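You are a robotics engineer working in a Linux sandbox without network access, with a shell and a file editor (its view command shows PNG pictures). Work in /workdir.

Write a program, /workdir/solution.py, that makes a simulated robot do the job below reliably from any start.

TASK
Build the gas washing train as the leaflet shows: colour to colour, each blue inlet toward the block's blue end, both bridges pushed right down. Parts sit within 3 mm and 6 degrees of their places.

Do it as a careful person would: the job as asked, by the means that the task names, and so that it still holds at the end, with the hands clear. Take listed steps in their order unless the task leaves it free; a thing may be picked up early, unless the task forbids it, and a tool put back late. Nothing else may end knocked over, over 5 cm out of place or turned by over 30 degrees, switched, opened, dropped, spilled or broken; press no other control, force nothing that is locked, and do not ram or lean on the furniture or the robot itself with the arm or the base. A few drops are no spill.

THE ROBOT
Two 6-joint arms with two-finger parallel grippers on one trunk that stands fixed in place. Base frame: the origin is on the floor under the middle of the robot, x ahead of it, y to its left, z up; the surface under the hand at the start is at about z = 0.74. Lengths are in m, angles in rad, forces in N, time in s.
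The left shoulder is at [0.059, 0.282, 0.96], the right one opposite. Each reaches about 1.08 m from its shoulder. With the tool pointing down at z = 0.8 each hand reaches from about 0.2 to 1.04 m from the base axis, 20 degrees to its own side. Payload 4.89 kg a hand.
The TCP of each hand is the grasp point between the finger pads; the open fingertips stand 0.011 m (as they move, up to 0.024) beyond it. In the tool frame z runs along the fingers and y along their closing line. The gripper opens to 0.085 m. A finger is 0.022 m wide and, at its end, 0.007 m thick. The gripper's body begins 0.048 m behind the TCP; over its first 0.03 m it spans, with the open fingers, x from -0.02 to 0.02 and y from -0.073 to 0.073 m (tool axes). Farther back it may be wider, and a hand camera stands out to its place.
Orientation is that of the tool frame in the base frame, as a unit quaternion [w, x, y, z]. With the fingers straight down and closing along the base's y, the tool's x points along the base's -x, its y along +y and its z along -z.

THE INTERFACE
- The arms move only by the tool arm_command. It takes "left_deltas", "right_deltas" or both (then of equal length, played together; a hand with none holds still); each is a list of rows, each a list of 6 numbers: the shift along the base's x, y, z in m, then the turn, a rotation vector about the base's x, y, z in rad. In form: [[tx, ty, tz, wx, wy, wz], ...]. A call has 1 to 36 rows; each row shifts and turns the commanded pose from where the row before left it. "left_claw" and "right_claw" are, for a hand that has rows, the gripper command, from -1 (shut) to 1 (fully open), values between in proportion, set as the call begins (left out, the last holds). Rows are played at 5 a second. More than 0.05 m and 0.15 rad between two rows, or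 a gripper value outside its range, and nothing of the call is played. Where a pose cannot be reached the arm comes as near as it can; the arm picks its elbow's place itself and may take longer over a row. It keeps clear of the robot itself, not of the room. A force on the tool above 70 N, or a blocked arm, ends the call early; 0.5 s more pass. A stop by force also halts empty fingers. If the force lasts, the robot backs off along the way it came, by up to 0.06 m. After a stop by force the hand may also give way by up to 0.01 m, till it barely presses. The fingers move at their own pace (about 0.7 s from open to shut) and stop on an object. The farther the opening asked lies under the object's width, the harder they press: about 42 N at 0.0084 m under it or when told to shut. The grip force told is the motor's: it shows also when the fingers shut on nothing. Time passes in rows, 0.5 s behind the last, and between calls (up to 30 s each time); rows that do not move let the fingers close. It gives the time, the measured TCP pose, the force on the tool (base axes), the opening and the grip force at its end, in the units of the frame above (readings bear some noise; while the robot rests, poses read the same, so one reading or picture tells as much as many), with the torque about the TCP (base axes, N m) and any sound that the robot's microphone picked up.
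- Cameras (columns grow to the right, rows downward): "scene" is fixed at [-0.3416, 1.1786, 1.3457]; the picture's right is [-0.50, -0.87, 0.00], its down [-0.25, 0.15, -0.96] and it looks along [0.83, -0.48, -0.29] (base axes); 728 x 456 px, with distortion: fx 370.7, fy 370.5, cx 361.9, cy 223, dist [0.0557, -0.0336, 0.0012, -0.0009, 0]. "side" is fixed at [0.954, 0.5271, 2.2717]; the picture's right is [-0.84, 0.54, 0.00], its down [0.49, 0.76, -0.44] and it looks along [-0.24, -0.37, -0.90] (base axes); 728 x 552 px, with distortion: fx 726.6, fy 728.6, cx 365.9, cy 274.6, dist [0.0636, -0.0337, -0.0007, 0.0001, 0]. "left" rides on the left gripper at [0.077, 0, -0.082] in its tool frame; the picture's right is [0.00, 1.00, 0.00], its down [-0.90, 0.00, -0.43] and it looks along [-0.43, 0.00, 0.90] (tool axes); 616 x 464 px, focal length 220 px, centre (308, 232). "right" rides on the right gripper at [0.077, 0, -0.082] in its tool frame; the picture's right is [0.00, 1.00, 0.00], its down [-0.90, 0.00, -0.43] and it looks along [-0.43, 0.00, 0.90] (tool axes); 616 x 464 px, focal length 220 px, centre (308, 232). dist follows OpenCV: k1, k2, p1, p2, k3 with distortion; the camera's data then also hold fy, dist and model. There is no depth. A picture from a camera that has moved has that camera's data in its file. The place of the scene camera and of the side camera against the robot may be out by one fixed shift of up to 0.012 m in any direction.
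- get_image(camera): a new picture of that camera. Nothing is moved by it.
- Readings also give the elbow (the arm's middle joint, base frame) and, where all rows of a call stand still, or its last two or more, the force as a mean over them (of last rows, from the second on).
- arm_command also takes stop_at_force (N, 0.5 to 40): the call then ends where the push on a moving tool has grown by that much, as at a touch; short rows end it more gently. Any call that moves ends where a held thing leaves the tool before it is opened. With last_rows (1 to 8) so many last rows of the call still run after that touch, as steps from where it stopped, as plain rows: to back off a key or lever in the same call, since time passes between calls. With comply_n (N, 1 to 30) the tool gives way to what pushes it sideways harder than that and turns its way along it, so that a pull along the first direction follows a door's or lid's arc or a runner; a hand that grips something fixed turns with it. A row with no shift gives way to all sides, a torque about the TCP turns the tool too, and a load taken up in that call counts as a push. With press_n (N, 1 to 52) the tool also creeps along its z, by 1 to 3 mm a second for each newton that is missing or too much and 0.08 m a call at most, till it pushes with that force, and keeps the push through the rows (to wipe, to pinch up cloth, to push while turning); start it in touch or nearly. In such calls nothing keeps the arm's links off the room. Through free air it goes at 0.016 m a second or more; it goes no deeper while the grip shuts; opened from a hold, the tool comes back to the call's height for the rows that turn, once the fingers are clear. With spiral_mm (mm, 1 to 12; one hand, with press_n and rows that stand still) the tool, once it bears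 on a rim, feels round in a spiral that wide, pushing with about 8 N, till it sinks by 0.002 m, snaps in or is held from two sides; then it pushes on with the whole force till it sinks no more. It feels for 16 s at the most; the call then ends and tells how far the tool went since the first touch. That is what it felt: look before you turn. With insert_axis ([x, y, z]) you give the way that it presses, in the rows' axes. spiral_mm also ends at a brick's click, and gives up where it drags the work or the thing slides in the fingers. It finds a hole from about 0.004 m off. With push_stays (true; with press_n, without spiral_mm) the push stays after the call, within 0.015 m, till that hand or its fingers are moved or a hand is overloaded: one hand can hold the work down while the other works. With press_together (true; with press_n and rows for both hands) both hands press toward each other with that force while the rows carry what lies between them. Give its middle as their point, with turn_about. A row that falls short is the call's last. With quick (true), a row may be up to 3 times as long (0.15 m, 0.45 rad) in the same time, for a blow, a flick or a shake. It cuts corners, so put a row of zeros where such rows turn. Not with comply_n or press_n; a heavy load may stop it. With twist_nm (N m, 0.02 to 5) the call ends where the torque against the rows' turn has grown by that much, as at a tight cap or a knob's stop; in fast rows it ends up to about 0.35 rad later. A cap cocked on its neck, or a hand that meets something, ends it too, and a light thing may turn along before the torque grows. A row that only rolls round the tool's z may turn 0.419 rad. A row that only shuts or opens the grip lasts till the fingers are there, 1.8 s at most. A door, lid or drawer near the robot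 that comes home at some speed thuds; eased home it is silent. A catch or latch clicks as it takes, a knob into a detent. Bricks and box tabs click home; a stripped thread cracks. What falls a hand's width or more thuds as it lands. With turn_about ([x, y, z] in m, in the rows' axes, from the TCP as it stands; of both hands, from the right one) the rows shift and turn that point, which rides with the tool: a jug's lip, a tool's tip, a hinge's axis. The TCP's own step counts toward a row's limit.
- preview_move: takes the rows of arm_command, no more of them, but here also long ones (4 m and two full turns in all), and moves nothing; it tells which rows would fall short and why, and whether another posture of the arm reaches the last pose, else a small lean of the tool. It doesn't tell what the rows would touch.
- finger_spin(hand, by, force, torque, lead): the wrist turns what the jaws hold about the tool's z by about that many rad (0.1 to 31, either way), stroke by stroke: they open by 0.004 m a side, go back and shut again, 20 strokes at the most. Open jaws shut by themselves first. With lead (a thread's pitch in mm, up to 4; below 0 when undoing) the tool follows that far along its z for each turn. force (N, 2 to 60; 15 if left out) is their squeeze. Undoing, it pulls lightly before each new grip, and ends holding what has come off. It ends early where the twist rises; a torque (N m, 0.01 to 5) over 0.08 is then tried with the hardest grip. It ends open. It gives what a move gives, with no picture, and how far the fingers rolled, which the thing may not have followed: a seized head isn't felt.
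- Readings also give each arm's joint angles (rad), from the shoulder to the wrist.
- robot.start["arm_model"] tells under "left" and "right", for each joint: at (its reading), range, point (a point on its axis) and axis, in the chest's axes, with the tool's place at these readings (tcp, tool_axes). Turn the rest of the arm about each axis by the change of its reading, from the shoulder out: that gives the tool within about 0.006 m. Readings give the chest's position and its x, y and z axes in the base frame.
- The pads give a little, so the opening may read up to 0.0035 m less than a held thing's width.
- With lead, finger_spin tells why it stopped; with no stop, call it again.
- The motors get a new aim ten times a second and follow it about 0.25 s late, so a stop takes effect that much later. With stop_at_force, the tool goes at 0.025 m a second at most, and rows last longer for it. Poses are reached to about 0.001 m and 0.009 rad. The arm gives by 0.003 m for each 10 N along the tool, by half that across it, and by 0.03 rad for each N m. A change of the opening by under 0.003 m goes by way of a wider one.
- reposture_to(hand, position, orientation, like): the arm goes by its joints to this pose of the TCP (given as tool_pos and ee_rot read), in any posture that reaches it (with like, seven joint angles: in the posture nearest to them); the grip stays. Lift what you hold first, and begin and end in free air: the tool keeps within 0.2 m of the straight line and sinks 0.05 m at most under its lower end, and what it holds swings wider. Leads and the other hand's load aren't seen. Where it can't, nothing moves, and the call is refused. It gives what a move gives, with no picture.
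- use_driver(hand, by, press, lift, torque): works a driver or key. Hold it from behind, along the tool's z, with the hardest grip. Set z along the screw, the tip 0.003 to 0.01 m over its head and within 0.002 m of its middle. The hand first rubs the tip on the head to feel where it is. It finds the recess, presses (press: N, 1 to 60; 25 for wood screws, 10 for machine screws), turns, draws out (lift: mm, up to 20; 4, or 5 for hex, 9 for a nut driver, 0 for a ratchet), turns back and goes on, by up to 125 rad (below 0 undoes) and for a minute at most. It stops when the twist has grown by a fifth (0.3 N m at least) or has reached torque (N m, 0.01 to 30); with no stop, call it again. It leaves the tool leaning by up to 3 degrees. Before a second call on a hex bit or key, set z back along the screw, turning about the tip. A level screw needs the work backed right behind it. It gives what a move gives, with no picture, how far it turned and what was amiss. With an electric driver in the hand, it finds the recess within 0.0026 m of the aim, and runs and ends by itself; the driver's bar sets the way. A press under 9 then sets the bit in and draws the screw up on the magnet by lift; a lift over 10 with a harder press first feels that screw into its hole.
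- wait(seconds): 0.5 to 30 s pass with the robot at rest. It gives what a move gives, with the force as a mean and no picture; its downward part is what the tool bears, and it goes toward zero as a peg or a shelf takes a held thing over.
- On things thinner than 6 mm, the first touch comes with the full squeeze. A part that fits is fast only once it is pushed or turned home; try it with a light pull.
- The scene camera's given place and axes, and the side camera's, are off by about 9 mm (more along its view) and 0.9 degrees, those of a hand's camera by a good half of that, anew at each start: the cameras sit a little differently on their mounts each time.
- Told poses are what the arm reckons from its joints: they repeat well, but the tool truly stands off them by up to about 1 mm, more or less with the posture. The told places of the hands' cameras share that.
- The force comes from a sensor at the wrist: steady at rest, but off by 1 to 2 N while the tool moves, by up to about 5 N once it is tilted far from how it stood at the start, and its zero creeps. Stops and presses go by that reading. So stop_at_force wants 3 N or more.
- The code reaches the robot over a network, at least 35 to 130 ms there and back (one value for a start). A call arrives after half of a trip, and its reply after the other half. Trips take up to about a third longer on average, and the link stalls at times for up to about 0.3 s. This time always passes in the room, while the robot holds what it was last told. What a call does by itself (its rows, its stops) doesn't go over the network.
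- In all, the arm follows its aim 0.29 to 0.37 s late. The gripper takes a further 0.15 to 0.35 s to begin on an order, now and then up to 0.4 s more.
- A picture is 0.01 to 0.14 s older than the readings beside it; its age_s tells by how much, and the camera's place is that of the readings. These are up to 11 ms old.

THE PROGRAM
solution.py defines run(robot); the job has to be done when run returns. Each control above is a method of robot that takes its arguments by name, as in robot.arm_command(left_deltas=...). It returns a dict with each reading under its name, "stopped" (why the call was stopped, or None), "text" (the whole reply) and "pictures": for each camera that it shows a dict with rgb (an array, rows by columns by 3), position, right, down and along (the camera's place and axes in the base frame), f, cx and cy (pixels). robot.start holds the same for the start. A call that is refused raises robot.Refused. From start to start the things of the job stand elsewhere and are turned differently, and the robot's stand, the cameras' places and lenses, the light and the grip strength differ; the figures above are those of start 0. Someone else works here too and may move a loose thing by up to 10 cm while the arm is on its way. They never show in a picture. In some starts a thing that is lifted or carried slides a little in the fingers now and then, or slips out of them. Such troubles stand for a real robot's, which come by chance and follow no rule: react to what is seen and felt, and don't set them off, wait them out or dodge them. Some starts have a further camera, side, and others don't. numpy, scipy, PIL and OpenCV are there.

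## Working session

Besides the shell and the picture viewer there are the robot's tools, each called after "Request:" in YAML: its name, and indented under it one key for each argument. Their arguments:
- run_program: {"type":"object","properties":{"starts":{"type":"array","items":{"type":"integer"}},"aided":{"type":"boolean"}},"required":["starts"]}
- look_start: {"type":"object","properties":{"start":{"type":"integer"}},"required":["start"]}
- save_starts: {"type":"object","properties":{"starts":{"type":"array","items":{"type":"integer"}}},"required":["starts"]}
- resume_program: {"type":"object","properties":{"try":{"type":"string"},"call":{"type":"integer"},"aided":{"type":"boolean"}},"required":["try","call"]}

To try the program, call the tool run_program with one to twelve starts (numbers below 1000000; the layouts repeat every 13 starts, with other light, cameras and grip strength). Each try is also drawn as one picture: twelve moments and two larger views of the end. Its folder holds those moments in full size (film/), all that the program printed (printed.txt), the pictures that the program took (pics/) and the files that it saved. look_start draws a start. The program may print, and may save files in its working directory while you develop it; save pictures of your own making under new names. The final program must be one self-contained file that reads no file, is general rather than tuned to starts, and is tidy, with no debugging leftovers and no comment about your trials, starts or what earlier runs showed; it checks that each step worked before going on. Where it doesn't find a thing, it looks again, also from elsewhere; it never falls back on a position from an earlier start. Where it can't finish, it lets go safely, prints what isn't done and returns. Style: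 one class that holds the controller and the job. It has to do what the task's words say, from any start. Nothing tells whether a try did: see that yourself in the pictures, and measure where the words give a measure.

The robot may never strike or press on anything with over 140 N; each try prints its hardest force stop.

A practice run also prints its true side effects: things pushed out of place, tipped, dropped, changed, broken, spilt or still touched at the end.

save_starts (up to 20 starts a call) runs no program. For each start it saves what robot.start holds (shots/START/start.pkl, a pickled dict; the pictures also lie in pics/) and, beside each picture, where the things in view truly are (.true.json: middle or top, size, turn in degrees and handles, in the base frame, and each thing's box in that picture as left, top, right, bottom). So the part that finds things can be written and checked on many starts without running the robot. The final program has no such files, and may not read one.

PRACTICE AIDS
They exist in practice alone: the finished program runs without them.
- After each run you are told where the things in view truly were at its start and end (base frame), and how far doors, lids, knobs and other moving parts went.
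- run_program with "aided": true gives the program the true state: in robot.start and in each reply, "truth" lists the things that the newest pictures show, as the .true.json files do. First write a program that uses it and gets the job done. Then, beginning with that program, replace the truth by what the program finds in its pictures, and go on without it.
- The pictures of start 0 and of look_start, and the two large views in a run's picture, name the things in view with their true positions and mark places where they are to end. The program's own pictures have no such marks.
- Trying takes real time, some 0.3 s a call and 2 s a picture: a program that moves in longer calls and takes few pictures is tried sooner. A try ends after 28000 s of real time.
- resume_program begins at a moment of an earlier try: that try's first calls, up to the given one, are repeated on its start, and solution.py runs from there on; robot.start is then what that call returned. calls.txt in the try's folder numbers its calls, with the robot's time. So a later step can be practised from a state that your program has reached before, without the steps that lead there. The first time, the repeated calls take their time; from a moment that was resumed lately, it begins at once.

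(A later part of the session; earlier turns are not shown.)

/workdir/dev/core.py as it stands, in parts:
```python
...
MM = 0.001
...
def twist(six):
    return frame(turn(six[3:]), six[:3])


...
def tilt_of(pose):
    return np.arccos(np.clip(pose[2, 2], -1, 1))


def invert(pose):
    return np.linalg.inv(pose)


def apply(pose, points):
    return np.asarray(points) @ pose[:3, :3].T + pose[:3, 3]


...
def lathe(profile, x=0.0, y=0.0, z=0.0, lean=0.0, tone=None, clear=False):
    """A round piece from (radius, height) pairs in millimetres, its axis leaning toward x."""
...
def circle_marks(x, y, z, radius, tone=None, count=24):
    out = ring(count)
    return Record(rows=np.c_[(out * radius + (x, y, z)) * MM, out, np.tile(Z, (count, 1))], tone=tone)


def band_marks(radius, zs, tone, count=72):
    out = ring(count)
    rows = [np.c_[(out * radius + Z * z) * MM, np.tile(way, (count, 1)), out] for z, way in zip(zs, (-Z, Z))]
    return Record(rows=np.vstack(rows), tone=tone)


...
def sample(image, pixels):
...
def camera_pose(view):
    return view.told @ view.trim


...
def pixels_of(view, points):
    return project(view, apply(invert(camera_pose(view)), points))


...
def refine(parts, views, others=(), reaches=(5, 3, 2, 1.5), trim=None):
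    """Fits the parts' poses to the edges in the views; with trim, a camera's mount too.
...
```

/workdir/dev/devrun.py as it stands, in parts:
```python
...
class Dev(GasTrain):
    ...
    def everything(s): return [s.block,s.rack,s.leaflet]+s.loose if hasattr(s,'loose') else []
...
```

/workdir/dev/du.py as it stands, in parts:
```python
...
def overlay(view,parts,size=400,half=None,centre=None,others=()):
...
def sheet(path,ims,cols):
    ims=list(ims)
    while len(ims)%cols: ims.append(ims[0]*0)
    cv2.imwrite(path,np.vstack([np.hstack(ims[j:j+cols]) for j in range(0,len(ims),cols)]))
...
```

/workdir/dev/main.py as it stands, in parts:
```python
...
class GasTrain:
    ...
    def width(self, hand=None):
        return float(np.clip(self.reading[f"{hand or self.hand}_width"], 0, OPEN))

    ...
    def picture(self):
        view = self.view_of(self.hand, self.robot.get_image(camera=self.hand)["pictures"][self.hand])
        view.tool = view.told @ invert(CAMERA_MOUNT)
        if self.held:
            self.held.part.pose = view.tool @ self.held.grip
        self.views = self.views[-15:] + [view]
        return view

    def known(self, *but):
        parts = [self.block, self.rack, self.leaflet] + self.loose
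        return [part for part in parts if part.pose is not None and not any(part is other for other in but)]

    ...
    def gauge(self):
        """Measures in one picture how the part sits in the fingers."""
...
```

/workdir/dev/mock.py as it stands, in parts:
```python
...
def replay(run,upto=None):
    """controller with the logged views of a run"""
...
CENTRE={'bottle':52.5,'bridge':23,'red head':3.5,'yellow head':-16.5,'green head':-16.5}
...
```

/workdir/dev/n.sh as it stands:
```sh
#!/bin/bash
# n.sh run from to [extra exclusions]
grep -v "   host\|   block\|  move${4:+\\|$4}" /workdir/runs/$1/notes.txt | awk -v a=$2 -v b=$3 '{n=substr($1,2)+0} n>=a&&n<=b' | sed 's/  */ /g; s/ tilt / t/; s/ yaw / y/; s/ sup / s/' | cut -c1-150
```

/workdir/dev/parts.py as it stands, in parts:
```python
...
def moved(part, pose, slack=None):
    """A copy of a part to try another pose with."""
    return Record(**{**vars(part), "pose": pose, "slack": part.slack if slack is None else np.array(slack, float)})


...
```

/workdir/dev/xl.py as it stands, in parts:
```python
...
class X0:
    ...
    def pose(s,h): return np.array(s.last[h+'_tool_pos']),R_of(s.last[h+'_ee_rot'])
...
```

```bash
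cd /workdir; dev/n.sh 011_start7 0 999 "found\|standing\|hover\|gauge"
```

```text
[12 p7 t27] calibrated <block [ 419.6 -570. 740. ] y85.0 t0.0 s0.97/1380> [-0. 0. 0. 0. -0. -0.] 5
[22 p12 t61] measure <red bottle [ 475.8 -766. 739.9] y-0.0 t0.0 s1.00/39>
[22 p12 t61] PLAN <red bottle [ 475.8 -766. 739.9] y-0.0 t0.0 s0.00/0> right -1.309 0.4697 lean 0 1.49e-08
[29 p14 t82] DELIVER -1.309 [ 413. -645.7 749. ] lean 0.01938
[31 p15 t86] error [-0.6 0.9 0.5 -0.9 -4. -0.4]
[33 p15 t94] left 0.7711
[37 p16 t101] measure <red bottle [ 413. -644.7 749.6] y-0.0 t0.0 s0.95/42>
[39 p17 t104] measure <yellow bottle [ 417.7 -394.5 740. ] y-0.0 t0.0 s0.95/42>
[39 p17 t104] PLAN <yellow bottle [ 417.7 -394.5 740. ] y-0.0 t0.0 s0.00/0> right -1.309 0.4697 lean 0 1.49e-08
[45 p19 t116] DELIVER -1.571 [ 419.3 -568.9 749. ] lean 0.01304
[47 p20 t120] error [-1.1 -0.7 0.1 4.2 0.5 -0.5]
[49 p21 t121] error [-0.1 -0.5 -0.6 4.1 0.7 -0.5]
[51 p21 t129] left 0.7938
[55 p22 t136] measure <yellow bottle [ 418.9 -569.8 749.6] y-0.0 t0.0 s1.00/42>
[57 p23 t138] measure <green bottle [ 327.6 -390. 739.9] y-0.0 t0.0 s1.00/42>
[57 p23 t138] PLAN <green bottle [ 327.6 -390. 739.9] y-0.0 t0.0 s0.00/0> right 2.094 0.4901 lean 0 0
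[63 p25 t150] DELIVER -2.618 [ 425.5 -493.8 749. ] lean 0.02742
[66 p26 t163] error [ 1.1 0.8 0.6 -19. -16.2 -1.3]
[68 p27 t164] error [-0.3 -0.3 1.2 -6.1 -0.2 -1.3]
[70 p27 t172] left 3.3
[71 p27 t174] left 16 3.2
[72 p27 t177] left 25 2.6
[76 p28 t184] measure <green bottle [ 427.7 -494.2 752.4] y-0.0 t0.0 s0.86/42>
[76 p28 t184] ADJUST <green bottle [ 427.7 -494.2 752.4] y-0.0 t0.0 s0.00/0>
[78 p29 t188] SETBACK the green bottle has moved
[95 p37 t223] ADJUST <green bottle [ 426.7 -494.9 752.3] y-0.1 t0.0 s0.00/0>
[102 p39 t251] error [ 2.1 1.3 -1.2 11.8 -10.8 0.6]
[104 p40 t252] error [ 1.4 0.7 -1. 0.5 -7.9 2.7]
[106 p41 t254] error [ 0.9 0. -1.2 -0.7 -9.7 3.8]
[108 p41 t256] left 1.7
[109 p41 t258] left 16 1.7
[110 p41 t261] left 25 -3.7
[114 p42 t269] measure <green bottle [ 428.7 -493.7 746.7] y0.0 t0.0 s0.78/41>
[118 p44 t277] measure <red head [ 652.2 -423.2 840.9] y-90.4 t2.3 s0.66/275>
[118 p44 t277] PLAN <red head [ 652.2 -423.2 840.9] y-90.4 t2.3 s0.00/0> right 4.048e-21 1.206 lean 0.1701 0.2094
[124 p46 t290] DELIVER 4.048e-21 [ 414.5 -646.1 854.7] lean 0.1733
[126 p47 t298] error [-1.5 0.6 -0.4 4.7 -4.6 9.6]
[128 p48 t300] error [-0.3 0.4 -0.3 4.2 -3.8 10.3]
[131 p49 t303] error [ 0. -0.1 -0.2 4.1 -2.2 10.7]
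[132 p49 t310] left -0.1888
[138 p51 t321] measure <red head [ 413.3 -647. 855.6] y83.8 t0.5 s0.73/255>
[142 p53 t331] measure <yellow head [ 761.3 -519.7 756.8] y-165.7 t85.8 s0.79/241>
[142 p53 t331] PLAN <yellow head [ 761.3 -519.7 756.8] y-165.7 t85.8 s0.00/0> right 0.5236 3.444 lean 0.2305 1.309
[148 p55 t342] DELIVER 0.2618 [ 419.9 -569.4 854.7] lean 1.289
[151 p56 t351] error [ 0.2 -0.4 -0.9 1.4 -3.6 7.3]
[154 p57 t357] error [-0.1 1. 0.2 0.8 -3.9 6.8]
[156 p57 t363] left 4.927
[162 p59 t377] measure <yellow head [ 420.2 -569.7 855.4] y99.1 t1.0 s0.76/244>
[162 p59 t377] ADJUST <yellow head [ 420.2 -569.7 855.4] y99.1 t1.0 s0.00/0>
[169 p61 t389] error [-0.1 2.3 2. 3. 32.3 3.3]
[171 p62 t391] error [-0.3 -0.6 0.3 1. 2.8 3.8]
[173 p62 t394] left -1.076
[179 p64 t406] measure <yellow head [ 418.3 -568.3 855.6] y84.8 t0.5 s0.80/248>
[183 p66 t415] measure <green head [ 594.6 -423.5 841. ] y-89.5 t0.7 s0.80/251>
[183 p66 t415] PLAN <green head [ 594.6 -423.5 841. ] y-89.5 t0.7 s0.00/0> right 1.478e-18 1.089 lean 0.01155 0
[189 p68 t431] DELIVER 1.478e-18 [ 425.6 -494.6 854.7] lean 0.003995
[191 p69 t439] error [ 1. 1.7 2.1 -10.9 3.1 -13.1]
[193 p70 t440] error [-0. 0.3 0.4 0.3 -1.1 2.7]
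[196 p71 t446] error [-0.1 -0.2 -0.5 -0.1 -1.7 3. ]
[197 p71 t452] left -1.249
[203 p73 t464] measure <green head [ 427. -493.6 855.5] y84.7 t0.9 s0.75/250>
[207 p75 t473] measure <bridge [ 659.5 -494.3 754. ] y-153.7 t0.1 s0.98/93>
[207 p75 t473] PLAN <bridge [ 659.5 -494.3 754. ] y-153.7 t0.1 s0.00/0> right 3.689e-18 0.5044 lean 0.1763 0.1745
[213 p77 t487] DELIVER 3.689e-18 [ 416.3 -607.4 894.2] lean 0.1458
[216 p78 t498] error [-1.1 1.8 -1.5 49.2 24.2 5.5]
[218 p79 t500] error [-0.1 0.2 -1.4 5.8 6.7 1.5]
[220 p79 t506] left 2
[221 p79 t509] left 16 1
[227 p81 t521] measure <bridge [ 417.4 -607.7 893.8] y86.3 t2.0 s0.77/148>
[232 p83 t534] measure <bridge [ 523.7 -481. 754. ] y151.6 t1.0 s0.94/98>
[232 p83 t534] PLAN <bridge [ 523.7 -481. 754. ] y151.6 t1.0 s0.00/0> right 3.142 1.114 lean 0.336 0.3491
[238 p85 t547] DELIVER 7.036e-18 [ 423.7 -529.4 894.1] lean 0.3305
[241 p86 t560] error [-1.8 -0.6 -0.1 5.1 34.9 -6.4]
[243 p87 t561] error [ 0.1 0.9 -1.7 5.2 6.8 -4.9]
[245 p88 t563] error [ 0.7 0.2 -0.9 10.2 7.3 -6.1]
[247 p89 t564] error [-0.4 0.2 -1. 2.2 1.7 -6.4]
[249 p89 t568] left 12
[251 p90 t569] error [-0.1 0.2 -0. 2.2 -1. -2.8]
[252 p90 t574] left 1.5
[253 p90 t576] left 16 1.2
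[259 p92 t589] measure <bridge [ 424.4 -530.9 893.6] y83.8 t2.1 s0.84/147>
[265 p95 t602] measure <red bottle [ 413.1 -645.4 749.7] y0.0 t0.0 s0.92/127>
[265 p95 t602] RESULT red bottle [0.6 0.7 0. 0. ]
[265 p95 t602] measure <yellow bottle [ 418.6 -568.9 749.6] y0.0 t0.0 s0.76/109>
[265 p95 t602] RESULT yellow bottle [1.6 0.6 0. 0. ]
[265 p95 t602] measure <green bottle [ 425.5 -492.2 746.8] y0.0 t0.0 s0.62/77>
[265 p95 t602] RESULT green bottle [2.3 2.2 0. 0. ]
[265 p95 t602] measure <red head [ 412.8 -645.4 856.3] y84.1 t0.3 s0.72/198>
[265 p95 t602] RESULT red head [ 0.6 1.6 4.9 17.6]
[265 p95 t602] measure <yellow head [ 418.6 -568.3 855.7] y79.4 t3.7 s0.62/178>
[265 p95 t602] RESULT yellow head [ 2.2 1. 113.3 193.6]
[265 p95 t602] measure <green head [ 426.4 -493.3 855.2] y83.3 t0.8 s0.70/253>
[265 p95 t602] RESULT green head [ 1.2 0.5 14. 31.4]
[265 p95 t602] measure <bridge [ 416.2 -607.6 893.6] y87.5 t1.8 s0.73/110>
[265 p95 t602] RESULT bridge [ 1.5 1. 31.3 67.5]
[265 p95 t602] measure <bridge [ 422.6 -530.8 893.7] y84.7 t3.1 s0.75/163>
[265 p95 t602] RESULT bridge [ 4.5 0.3 54. 184. ]
[265 p95 t602] SETBACK the yellow head cannot be set right
[281 p103 t635] SETBACK the yellow head cannot be set right
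[301 p113 t687] measure <yellow head [ 417.9 -568.8 856.3] y80.2 t7.5 s0.43/159>
[301 p113 t687] SETBACK the yellow head is not where it was
[317 p121 t719] ADJUST <bridge [ 416.2 -607.1 893.6] y87.4 t1.8 s0.00/0>
[324 p123 t738] error [ 0.3 0.9 -0.7 21.6 -10.7 5.2]
[326 p124 t739] error [-0.2 0.2 -1. 6.6 4.4 8.9]
[328 p124 t742] left -0.6
[329 p124 t744] left 16 -0.7
[335 p126 t756] measure <bridge [ 417.5 -607.8 893.9] y84.4 t2.1 s0.76/148>
[335 p126 t756] ADJUST <bridge [ 423.3 -529.9 893.7] y84.7 t3.1 s0.00/0>
[342 p128 t768] error [ 0.1 2. -2.5 68.9 15.2 -11.8]
[344 p129 t770] error [ 0. 0.6 -1.8 3.9 -0.4 -13.1]
[346 p130 t772] error [ 0.2 1.5 -1.9 46.8 -5.2 -5.9]
[348 p131 t773] error [ 0.1 1.8 -2.1 36.8 -11.9 -15.2]
[350 p131 t777] left 0.1
[351 p131 t779] left 16 0.2
[357 p133 t790] measure <bridge [ 424.8 -531.7 893.6] y84.1 t2.2 s0.76/147>
[363 p136 t804] measure <red bottle [ 413.5 -645.2 749.7] y0.0 t0.0 s0.94/126>
[363 p136 t804] RESULT red bottle [0.6 0.6 0. 0. ]
[363 p136 t804] measure <yellow bottle [ 419. -568.9 749.7] y0.0 t0.0 s0.73/108>
[363 p136 t804] RESULT yellow bottle [1.1 0.6 0. 0. ]
[363 p136 t804] measure <green bottle [ 426.3 -492.3 746.9] y-0.0 t0.0 s0.69/78>
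[363 p136 t804] RESULT green bottle [1.9 2.2 0. 0. ]
[363 p136 t804] measure <red head [ 413.1 -645.2 856.1] y84.5 t0.1 s0.72/203>
[363 p136 t804] RESULT red head [ 0.3 1.3 2.3 10. ]
[363 p136 t804] measure <yellow head [ 419.3 -569. 855.3] y73.8 t6.1 s0.59/177>
[363 p136 t804] RESULT yellow head [ 0.9 0.6 85.8 139.2]
[363 p136 t804] measure <green head [ 427. -493. 855.] y83.6 t0.7 s0.67/257>
[363 p136 t804] RESULT green head [ 1.5 0.3 12. 26.7]
[363 p136 t804] measure <bridge [ 416.7 -607.7 893.7] y87.0 t1.1 s0.71/109>
[363 p136 t804] RESULT bridge [ 0.6 0.3 19.8 68.3]
[363 p136 t804] measure <bridge [ 422.7 -531.6 893.9] y84.7 t3.3 s0.71/164>
[363 p136 t804] RESULT bridge [ 3.9 0.3 57.8 136.1]
[367 p138 t812] measure <yellow head [ 419.1 -568.2 855.7] y78.1 t3.8 s0.64/116>
[367 p138 t812] SETBACK the yellow head cannot be gripped
```

```bash
cd /workdir; python3 - <<'E'
import pickle
D=pickle.load(open('runs/011_start2/log.pkl','rb'))
e=D['log'][26]; print(e['reading'].keys()); 
for t in e['reading']['truth']:
    if 'green' in t['name'] or 'block' in t['name']: print(t)
E
grep "move" runs/011_start2/notes.txt | awk '{n=substr($1,2)+0} n>=58&&n<=76' | cut -c1-150;  grep "move" runs/011_start7/notes.txt | awk '{n=substr($1,2)+0} n>=58&&n<=112' | cut -c1-150; dev/n.sh 011_start7 58 70
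```

```text
dict_keys(['stopped', 'text', 'time_s', 'left_tool_pos', 'left_ee_rot', 'left_ft_force', 'left_torque', 'left_width', 'left_grasp_force', 'left_joint angles', 'left_elbow', 'right_tool_pos', 'right_ee_rot', 'right_ft_force', 'right_torque', 'right_width', 'right_grasp_force', 'right_joint angles', 'right_elbow', "right joints allow a turn about the tool's z of", 'chest position', 'chest axes', 'truth'])
{'name': 'bottle block', 'centre': [0.651, -0.186, 0.757], 'size': [0.248, 0.076, 0.034], 'yaw': -39.0, 'tilt': 0, 'foot_top_z': [0.74, 0.774]}
{'name': 'green banded gas bottle', 'centre': [0.711, -0.235, 0.835], 'size': [0.042, 0.042, 0.105], 'yaw': -98.0, 'tilt': 1, 'foot_top_z': [0.781, 0.888]}
{'name': 'green bottle head', 'centre': [0.475, -0.103, 0.754], 'size': [0.045, 0.034, 0.137], 'yaw': 96.0, 'tilt': 84, 'foot_top_z': [0.72, 0.789]}
[60 p24 t143]   move 1 None [0.4617, -0.1515, 0.8133] F [0.6, -0.2, 0.1] w 0.0413  
[66 p26 t155]   move 32 5 [0.7118, -0.2343, 0.8426] F [0.6, 0.3, 0.8] w 0.0413 stopped in row 15 F 
[67 p26 t158]   move 32 16 [0.7118, -0.2339, 0.8424] F [-0.9, 1.4, 1.4] w 0.0413 stopped in row 10 F 
[68 p26 t163]   move 32 25 [0.7104, -0.2319, 0.8296] F [0.8, -0.3, -1.6] w 0.0408 stopped in row 23 F 
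[61 p24 t148]   move 1 None [0.3277, -0.3901, 0.8202] F [0.2, -0.3, -0.8] w 0.0408  
[70 p27 t172]   move 32 5 [0.4252, -0.4924, 0.8331] F [0.5, -0.6, 0.3] w 0.04 stopped in row 28 F 
[71 p27 t174]   move 15 16 [0.4255, -0.4924, 0.833] F [1.1, -0.7, 0.5] w 0.04 stopped in row 9 F 
[72 p27 t177]   move 15 25 [0.426, -0.493, 0.8324] F [1.0, -0.3, 0.0] w 0.04 stopped in row 13 F 
[78 p29 t188] SETBACK the green bottle has moved
[99 p38 t248]   move 1 None [0.426, -0.4949, 0.826] F [0.2, 0.0, -1.0] w 0.0416  
[108 p41 t256]   move 5 5 [0.4287, -0.4939, 0.8265] F [-2.4, -0.4, 0.1] w 0.0416 stopped in row 3 F 
[109 p41 t258]   move 13 16 [0.4285, -0.4934, 0.8265] F [-2.8, -0.8, 0.8] w 0.0416 stopped in row 7 F 
[59 p24 t142] hover <green bottle [ 328. -389.9 739.9] y-0.0 t0.0 s1.00/17> [ 0.3 0.1 -0. -0.1 0.3 -0. ]
[63 p25 t150] gauge <green bottle [ 330.1 -390. 774.4] y-0.1 t1.5 s0.86/37> 0.73 0.86 [ 2.2 -0.1 -0. -3.5 -27.2 0.1]
[63 p25 t150] DELIVER -2.618 [ 425.5 -493.8 749. ] lean 0.02742
[66 p26 t163] gauge <green bottle [ 425.9 -494.2 781.4] y-64.9 t1.4 s0.92/36> 0.11 0.92 [-0.1 0.2 -0.6 21.2 13.4 -0.2]
[66 p26 t163] error [ 1.1 0.8 0.6 -19. -16.2 -1.3]
[68 p27 t164] gauge <green bottle [ 427.6 -492.9 780.8] y-64.9 t0.3 s0.89/36> 0.89 0.94 [-0.2 0.2 0.2 3. 6.4 0. ]
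[68 p27 t164] error [-0.3 -0.3 1.2 -6.1 -0.2 -1.3]
[70 p27 t172] left 3.3
```

```bash
cd /workdir; cat >> dev/mock.py <<'E'
def centre_error(part,pose,T):
    c=apply(pose,[0,0,CENTRE.get(part.name,CENTRE.get(part.kind))*MM])
    C=[t for t in T if t['name'].split()[-1]==part.kind and (part.colour or 'glass') in t['name'] and 'wash' not in t['name']]
    if not C: return None
    t=min(C,key=lambda t:np.linalg.norm(c-t['centre']))
    return 1000*(c-t['centre']),t
def moments(run):
    """yields (index, entry, controller set to that moment, view)"""
    j=replay(run,2)
    for i,e in enumerate(j.D['log']):
        if i<2: continue
        j.reading=j.robot.r=e['reading']; j.hand=e['hand']; j.calibrated.add(e['hand'])
        for p,q in zip(j.everything(),e['poses']): p.pose=q
        j.held=e['held'] and Record(**{**e['held'],'part':j.everything()[e['held']['part']]})
        j.robot.get_image=lambda camera,e=e:{'pictures':{camera:e['picture']}}
        j.log=[]
        yield i,e,j
E
cat > dev/t11.py <<'E'
import sys; sys.path.insert(0,'dev')
from mock import *
kind=sys.argv[1]
for run in sys.argv[2:]:
  for i,e,j in moments(run):
    if not j.held or j.held.part.kind!=kind: continue
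    N=[]; j.note=lambda *a:N.append(a); p=j.held.part
    v=j.picture(); before=p.pose.copy()
    try: j.gauge()
    except RuntimeError as x: print(x)
    a=centre_error(p,before,e['reading']['truth']); b=centre_error(p,p.pose,e['reading']['truth'])
    if a: print(run[4:],i,p.name[:8],'before',a[0],'t%.1f'%np.degrees(tilt_of(before)),'after',b[0],'t%.1f'%np.degrees(tilt_of(p.pose)),'true t',b[1]['tilt'],N[-1][2],'w%.1f'%(j.width()*1000))
E
python3 dev/t11.py bottle 011_start7 011_start2 011_start12 011_start0
```

```text
start7 14 red bott before [ 0.7 -0.8 -0.9] t0.2 after [ 0.2 -0.2 -0.3] t1.2 true t 0 0.27 0.87 w41.2
start7 15 red bott before [ 0.4  0.5 -0. ] t0.2 after [ 0.6  0.7 -0. ] t0.2 true t 1 0.97 0.97 w41.2
start7 19 yellow b before [0.6 0.2 0.1] t0.3 after [0.5 0.2 0.3] t0.5 true t 0 0.72 0.92 w40.4
start7 20 yellow b before [-0.2  0.4  0.4] t0.2 after [-0.3  0.5  0.4] t0.2 true t 0 0.97 0.97 w40.4
start7 21 yellow b before [-0.1  0.1  0.1] t0.2 after [-0.2  0.2  0.1] t0.2 true t 0 0.97 1.00 w40.4
start7 25 green bo before [-0.   0.1  0.9] t0.1 after [0.7 0.2 0.8] t1.5 true t 0 0.73 0.86 w40.8
start7 26 green bo before [ 0.2 -0.2  4.4] t0.2 after [ 0.8 -1.2  3.9] t1.4 true t 1 0.08 0.89 w40.0
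start7 27 green bo before [ 1.4 -1.3  3.3] t0.3 after [ 1.6 -1.2  3.3] t0.3 true t 1 0.89 0.94 w40.0
start7 39 green bo before [-0.2 -0.5  4.1] t0.4 after [0.5 0.  1.2] t0.6 true t 0 0.38 0.62 w41.6
start7 40 green bo before [-0.2 -1.   3. ] t0.4 after [-0.1 -1.1  3. ] t0.4 true t 0 0.63 0.71 w41.6
start7 41 green bo before [-0.6 -0.4  2.2] t0.5 after [-0.5 -0.4  2.2] t0.6 true t 1 0.68 0.74 w41.6
start2 14 red bott before [-2.1 -0.3  0.3] t0.2 after [-1.7 -0.2  0.4] t1.4 true t 0 0.92 1.00 w40.3
start2 15 red bott before [-0.9 -0.6  0.3] t0.3 after [-0.8 -0.6  0.3] t0.3 true t 1 1.00 1.00 w40.3
start2 16 red bott before [-0.7 -0.5 -0. ] t0.3 after [-0.6 -0.4 -0. ] t0.3 true t 1 1.00 1.00 w40.3
start2 20 yellow b before [ 0.1  0.6 -0.2] t0.3 after [-0.1  0.6 -0.2] t0.3 true t 0 0.82 0.87 w41.3
start2 21 yellow b before [-0.4 -1.2  0.3] t0.1 after [-0.2 -1.1  0.2] t0.1 true t 1 0.95 1.00 w41.3
start2 25 green bo before [-1.1 -0.5 -0.3] t0.2 after [-1.2 -0.9  0.4] t1.3 true t 0 0.35 1.00 w41.3
start2 26 green bo before [-0.2  0.3 -0.4] t0.2 after [-0.   0.4 -0.4] t0.2 true t 1 1.00 1.00 w41.3
start2 27 green bo before [ 0.7 -3.5 -8.7] t0.5 after [ 0.9 -3.9 -8.6] t3.7 true t 7 0.51 0.97 w40.8
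start2 28 green bo before [ 0.5 -3.  -8.6] t0.1 after [ 0.5 -3.  -8.6] t0.1 true t 4 0.97 0.97 w40.8
the green bottle has slipped
start2 69 green bo before [-0.5 -1.9 34.4] t0.0 after [-0.5 -1.9 34.4] t0.0 true t 1 0.00 0.15 w32.3
the green bottle has slipped
start2 70 green bo before [-3.1  1.  34.7] t0.2 after [-3.1  1.  34.7] t0.2 true t 1 0.00 0.00 w32.0
start12 14 red bott before [0.1 1.  0.3] t0.1 after [-0.2  1.   0.2] t0.1 true t 0 0.97 1.00 w41.6
start12 15 red bott before [-0.7  1.3 -0.1] t0.2 after [-0.6  1.  -0.2] t0.2 true t 0 0.97 1.00 w41.1
start12 16 red bott before [0.5 0.2 0.3] t0.2 after [0.6 0.1 0.3] t0.2 true t 0 1.00 1.00 w41.1
start12 20 yellow b before [ 0.1  0.9 -0.2] t0.3 after [ 0.5  1.1 -0.1] t0.3 true t 0 1.00 1.00 w40.3
start12 21 yellow b before [-0.8  0.4 -0.3] t0.2 after [-0.8  0.2 -0.2] t0.2 true t 0 0.95 0.95 w40.3
start12 22 yellow b before [-0.3  0.  -0.6] t0.2 after [-0.4 -0.1 -0.6] t0.2 true t 0 0.95 0.95 w40.3
start12 26 green bo before [-0.6 -0.1  0.8] t0.2 after [-0.4  0.2  0.7] t0.3 true t 0 1.00 1.00 w40.0
start12 27 green bo before [-0.2  0.9  0.7] t0.5 after [0.  0.8 0.7] t0.5 true t 1 1.00 1.00 w40.0
start0 14 red bott before [-0.1 -0.   0.7] t0.1 after [ 0.1 -0.   0.7] t0.1 true t 0 1.00 1.00 w40.0
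start0 15 red bott before [-0.5 -0.3  1. ] t0.4 after [-0.4 -0.3  1. ] t0.4 true t 0 1.00 1.00 w40.0
start0 16 red bott before [ 0.3 -0.   0.5] t0.4 after [ 0.4 -0.1  0.5] t0.4 true t 0 1.00 1.00 w40.0
start0 20 yellow b before [1.4 1.3 0.7] t0.4 after [1.6 1.6 0.7] t0.4 true t 0 0.97 0.97 w41.2
start0 21 yellow b before [-0.   0.9  1.2] t0.2 after [0.  0.8 1.2] t0.2 true t 1 1.00 1.00 w41.2
start0 25 green bo before [ 0.3 -0.3 -0.2] t0.3 after [ 0.1 -0.6  0.2] t1.1 true t 0 0.82 1.00 w41.2
start0 26 green bo before [0.3 1.6 0.4] t0.4 after [0.3 1.6 0.4] t0.4 true t 1 1.00 1.00 w41.2
start0 27 green bo before [ 0.1  1.4 -0.1] t0.4 after [ 0.   1.4 -0.1] t0.4 true t 1 1.00 1.00 w41.2
```

```bash
cd /workdir; cat > dev/t12.py <<'E'
import sys; sys.path.insert(0,'dev')
from mock import *
from du import overlay,sheet
ims=[]; size=int(sys.argv[1]); half=float(sys.argv[2]); cols=int(sys.argv[3])
for a in sys.argv[4:]:
    run,ks=a.split(':'); ks=list(map(int,ks.split(',')))
    for i,e,j in moments(run):
        if i in ks:
            v=j.picture()
            if j.held:
                p=j.held.part; c=apply(p.pose,p.anchor); P=[p]
            else: P=j.known(j.leaflet,j.rack,j.block); c=camera_pose(v)[:3,3]+camera_pose(v)[:3,2]*.2
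            im=overlay(v,P,size=size,half=half,centre=c,others=[q for q in j.known() if not any(q is r for r in P)]); cv2.putText(im,run[4:]+':%d'%i,(5,20),0,.6,(0,255,255),2); ims.append(im)
sheet('v/a.png',ims,cols)
E
python3 dev/t12.py 500 110 3 011_start7:25,26,27 011_start2:25,26,27
```

```text
(no output)
```

View /workdir/v/a.png

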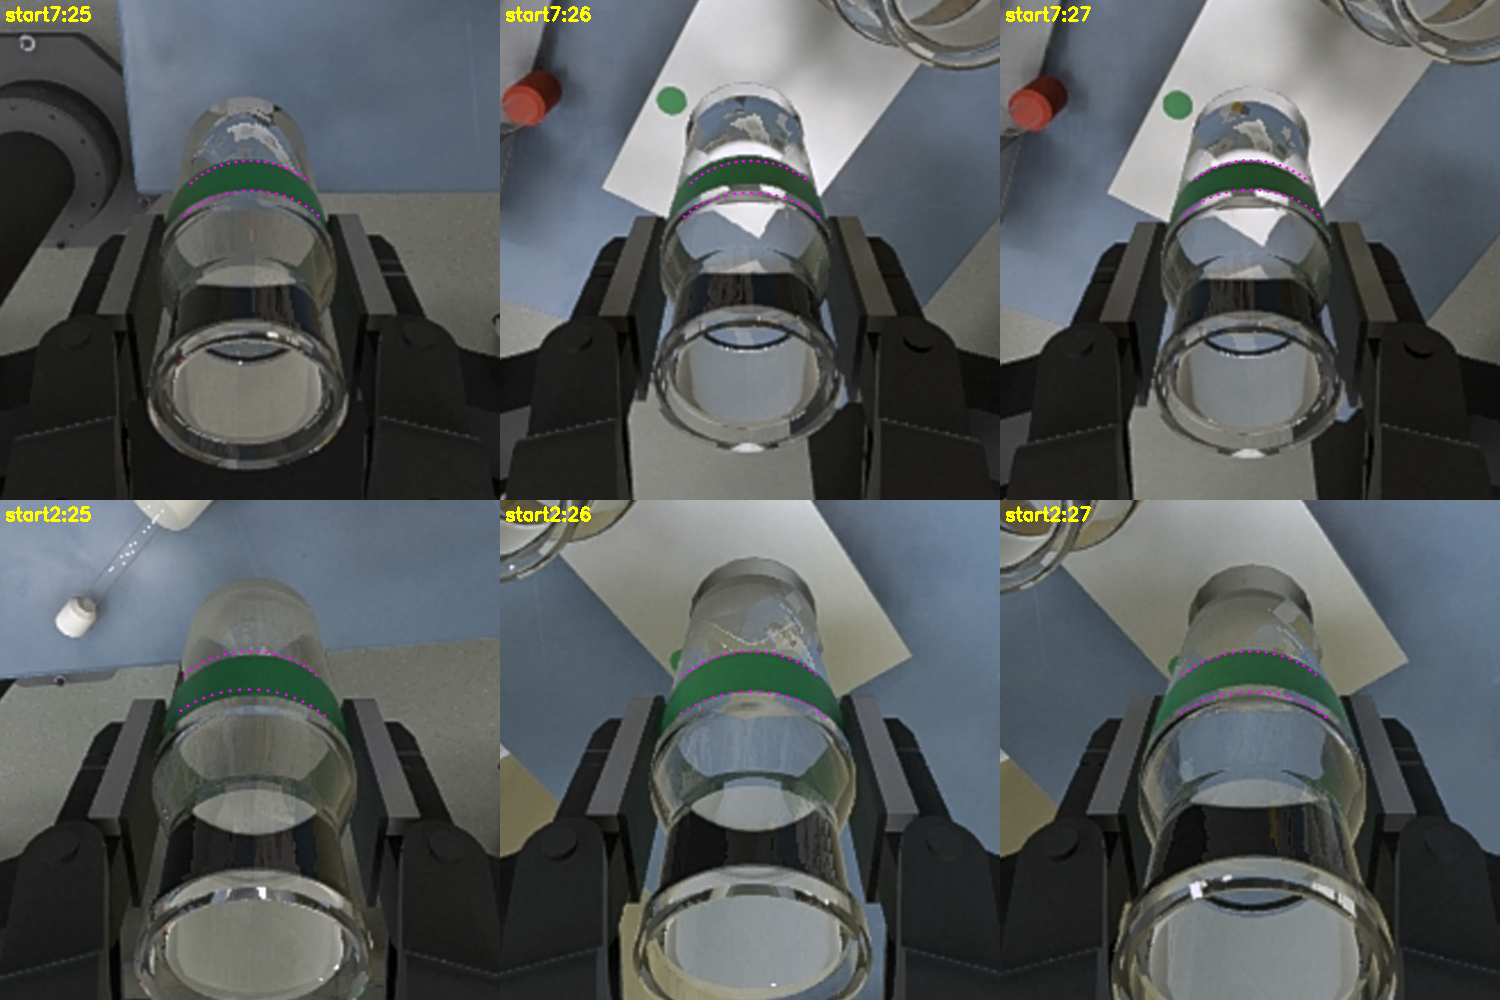

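```bash
cd /workdir; cat > dev/t13.py <<'E'
import sys; sys.path.insert(0,'dev')
from mock import *
from du import sheet
ims=[]
for a in ('011_start7:14,19','011_start2:14,20','011_start12:14,20','011_start0:14,25'):
    run,ks=a.split(':'); ks=list(map(int,ks.split(',')))
    for i,e,j in moments(run):
        if i in ks:
            v=j.picture(); p=j.held.part
            eye=apply(invert(p.pose),camera_pose(v)[:3,3]); a0=np.arctan2(eye[1],eye[0])
            A,R=np.meshgrid(a0+np.linspace(-np.pi,np.pi,400),np.linspace(9,22,260))
            P=np.stack([R*np.cos(A),R*np.sin(A),0*R+104],-1)*MM
            im=np.ascontiguousarray(np.clip(sample(v.image,pixels_of(v,apply(p.pose,P)))[...,::-1]*1.3,0,255).astype('u1'))
            im[...,2]=np.where(sample(v.open,pixels_of(v,apply(p.pose,P)))<.9,np.minimum(im[...,2].astype(int)+60,255),im[...,2])
            for r in (11,13,15,17,19): im[(r-9)*20,::6]=(0,255,255); cv2.putText(im,str(r),(0,(r-9)*20),0,.4,(0,255,255))
            ims.append(im)
sheet('v/a.png',ims,4)
E
python3 dev/t13.py
```

```text
(no output)
```

View /workdir/v/a.png

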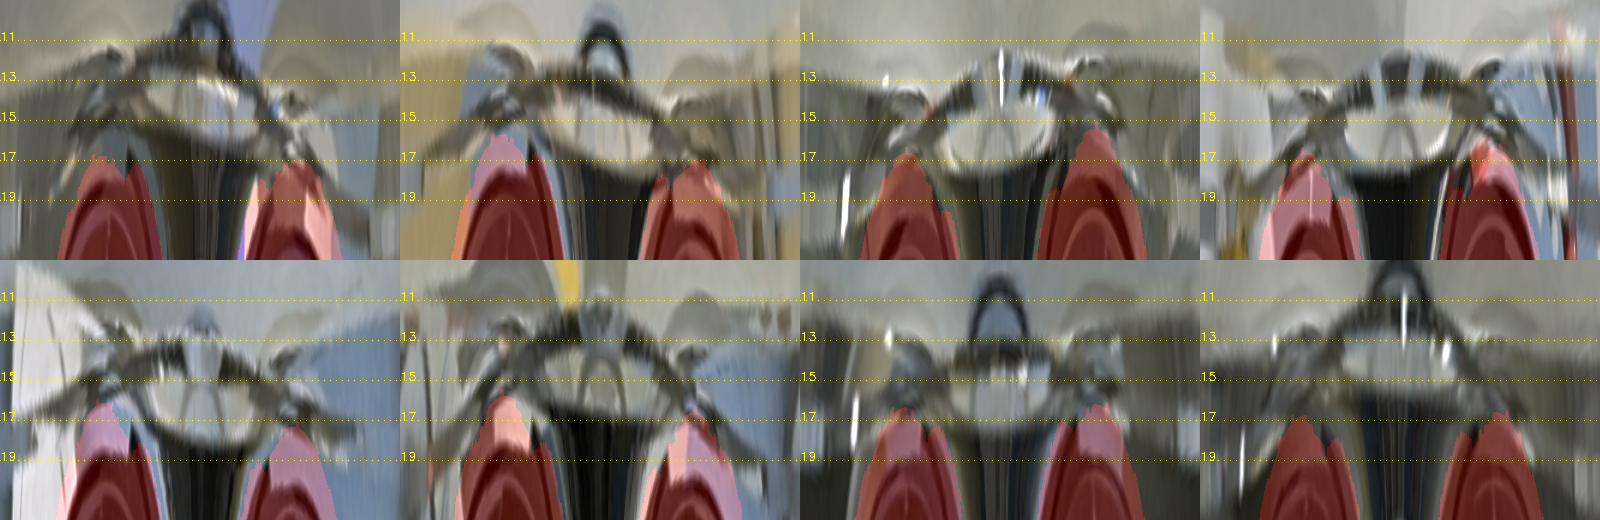

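```bash
cd /workdir; cat > dev/t14.py <<'E'
import sys; sys.path.insert(0,'dev')
from mock import *
from du import sheet,overlay
S=[]
for run in ('011_start7','011_start2','011_start12','011_start0'):
    for i,e,j in moments(run):
        if j.held and j.held.part.kind=='bottle' and i<60:
            v=j.picture(); v.maps={j.held.part.colour:v.maps[j.held.part.colour]}; S.append((run[9:],i,v,moved(j.held.part,j.held.part.pose),j.held.basis,e['reading']['truth']))
def trial(R,zc,r,inner,zi,bottom,show=False):
    out=[];ims=[]
    for run,i,v,p,basis,T in S:
        q=moved(p,p.pose); q.basis=basis
        q.solids=p.solids+[lathe([(R-r*.3,zc-r*.7),(R,zc),(R-r*.3,zc+r*.7),(R-r,zc+r)],tone='any',clear=True)]
        q.marks=p.marks+([circle_marks(0,0,zi,inner,count=40)] if inner else [])
        if bottom:
            m=band_marks(20.5,(bottom,bottom),None); m.rows=m.rows[:72]; q.marks=q.marks+[m]
        best=[]
        for dz in (0,-4,4,8):
          for pv in (0,-.06,.06):
            t=moved(q,q.pose@basis@twist([0,0,dz*MM,0,pv,0])@invert(basis),(2*MM,.5*MM,3*MM,.01,.05,0)); refine([t],[v],(),(4,2.5,1.5)); best.append(t)
        t=max(best,key=lambda t:t.support)
        e,tr=centre_error(t,t.pose,T); out.append(np.r_[e,np.degrees(tilt_of(t.pose))-tr['tilt'],t.support])
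        if show:
            print(run,i,out[-1],tr['tilt'])
            if len(ims)<12 and i in(14,26,27): ims.append(overlay(v,[t],size=400,half=115,centre=apply(t.pose,[0,0,.075])))
    o=np.array(out); print((R,zc,r,inner,zi,bottom),'mean',o.mean(0).round(2).tolist(),'mad',np.abs(o).mean(0).round(2).tolist(),'max',np.abs(o).max(0),flush=True)
    if show: sheet('v/a.png',ims,4)
for a in sys.argv[1:]: trial(*eval(a))
E
python3 dev/t14.py 17,103.5,1.7,0,0,0 17,103.5,1.7,13.5,104,0 16.5,103.5,1.7,13,104,0 17,103.5,1.7,13.5,104,1,1
```

```text
(17, 103.5, 1.7, 0, 0, 0) mean [0.22, 0.34, 0.62, 0.27, 0.88] mad [0.68, 0.63, 1.57, 0.8, 0.88] max [1.8125 1.7654 7.2908 3.5299 0.9674]
(17, 103.5, 1.7, 13.5, 104, 0) mean [0.14, 0.31, -0.54, 0.62, 0.76] mad [0.62, 0.73, 1.49, 1.22, 0.76] max [1.7749 2.6692 6.7141 4.3464 0.8344]
(16.5, 103.5, 1.7, 13, 104, 0) mean [0.03, 0.16, -0.5, 0.11, 0.79] mad [0.55, 0.76, 0.8, 0.76, 0.79] max [1.8644 2.678  6.3195 3.6962 0.8836]
7 14 [-0.0313  0.5799 -0.7898  0.6539  0.6883] 0
7 15 [-0.2333  1.1383 -0.609   0.9064  0.7297] 1
7 19 [1.0139 1.354  3.3658 1.297  0.6929] 0
7 20 [-1.5243 -0.2702 -4.8145  3.6307  0.7697] 0
7 21 [-0.9696 -0.4997 -5.3521  4.3332  0.7321] 0
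7 25 [0.6987 0.8485 2.0998 0.3645 0.7619] 0
7 26 [ 0.2767  0.7124 -0.7628 -0.707   0.7434] 1
7 27 [ 1.0722  0.4714 -1.2149  0.2833  0.7616] 1
7 39 [ 0.9686 -0.3742 -0.4444  1.367   0.8113] 0
7 40 [ 1.333  -0.483  -0.7017  1.7453  0.7805] 0
7 41 [ 0.7405  0.0643 -1.4575  1.3346  0.7683] 1
2 14 [-0.0273  0.9403  5.5656  2.3254  0.7372] 0
2 15 [-0.615  -1.3618 -3.5854  2.7842  0.7186] 1
2 16 [-0.6028 -0.9791 -3.7848  3.0042  0.6946] 1
2 20 [-0.9834  0.1298  0.3287  1.4735  0.7006] 0
2 21 [ 0.0479 -1.6907 -3.2331  2.8271  0.7229] 1
2 25 [-0.3389 -0.7249  2.6194  0.5841  0.8027] 0
2 26 [ 0.2953 -0.6152 -1.176   0.0505  0.7115] 1
2 27 [-0.0667 -1.2003 -5.016  -6.3574  0.6084] 7
2 28 [-0.1602 -0.6092 -3.2143 -3.6649  0.7218] 4
12 14 [-0.1763  0.7001 -0.3646  0.512   0.7233] 0
12 15 [-0.3055  1.5218 -3.89    3.5906  0.7485] 0
12 16 [ 0.895   0.7269 -3.9445  4.106   0.7305] 0
12 20 [-0.4803 -0.055   3.7428  1.2524  0.766 ] 0
12 21 [-2.3308  0.911   3.8068  1.8093  0.7447] 0
12 22 [-1.9568  0.73    3.4335  1.8329  0.7305] 0
12 26 [0.0771 1.0218 2.1533 0.5098 0.7517] 0
12 27 [-0.0401  2.2027 -4.2022  3.404   0.7665] 1
0 14 [0.6624 0.403  2.1321 0.0448 0.7123] 0
0 15 [0.1416 0.1206 2.357  0.4422 0.7162] 0
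0 16 [-0.82   -0.9676 -5.3211  4.1802  0.7574] 0
0 20 [ 2.6152  2.6297 -3.6862  3.0259  0.7229] 0
0 21 [-1.1746  1.1674 -3.1537  1.7127  0.8166] 1
0 25 [-0.1359 -0.7073 -1.0024  2.175   0.7019] 0
0 26 [2.2643 0.1269 6.5435 1.9696 0.7092] 1
0 27 [ 2.0839 -0.0651  6.1103  1.96    0.7518] 1
(17, 103.5, 1.7, 13.5, 104, 1) mean [0.06, 0.22, -0.49, 1.41, 0.74] mad [0.78, 0.81, 2.94, 2.01, 0.74] max [2.6152 2.6297 6.5435 6.3574 0.8166]
```

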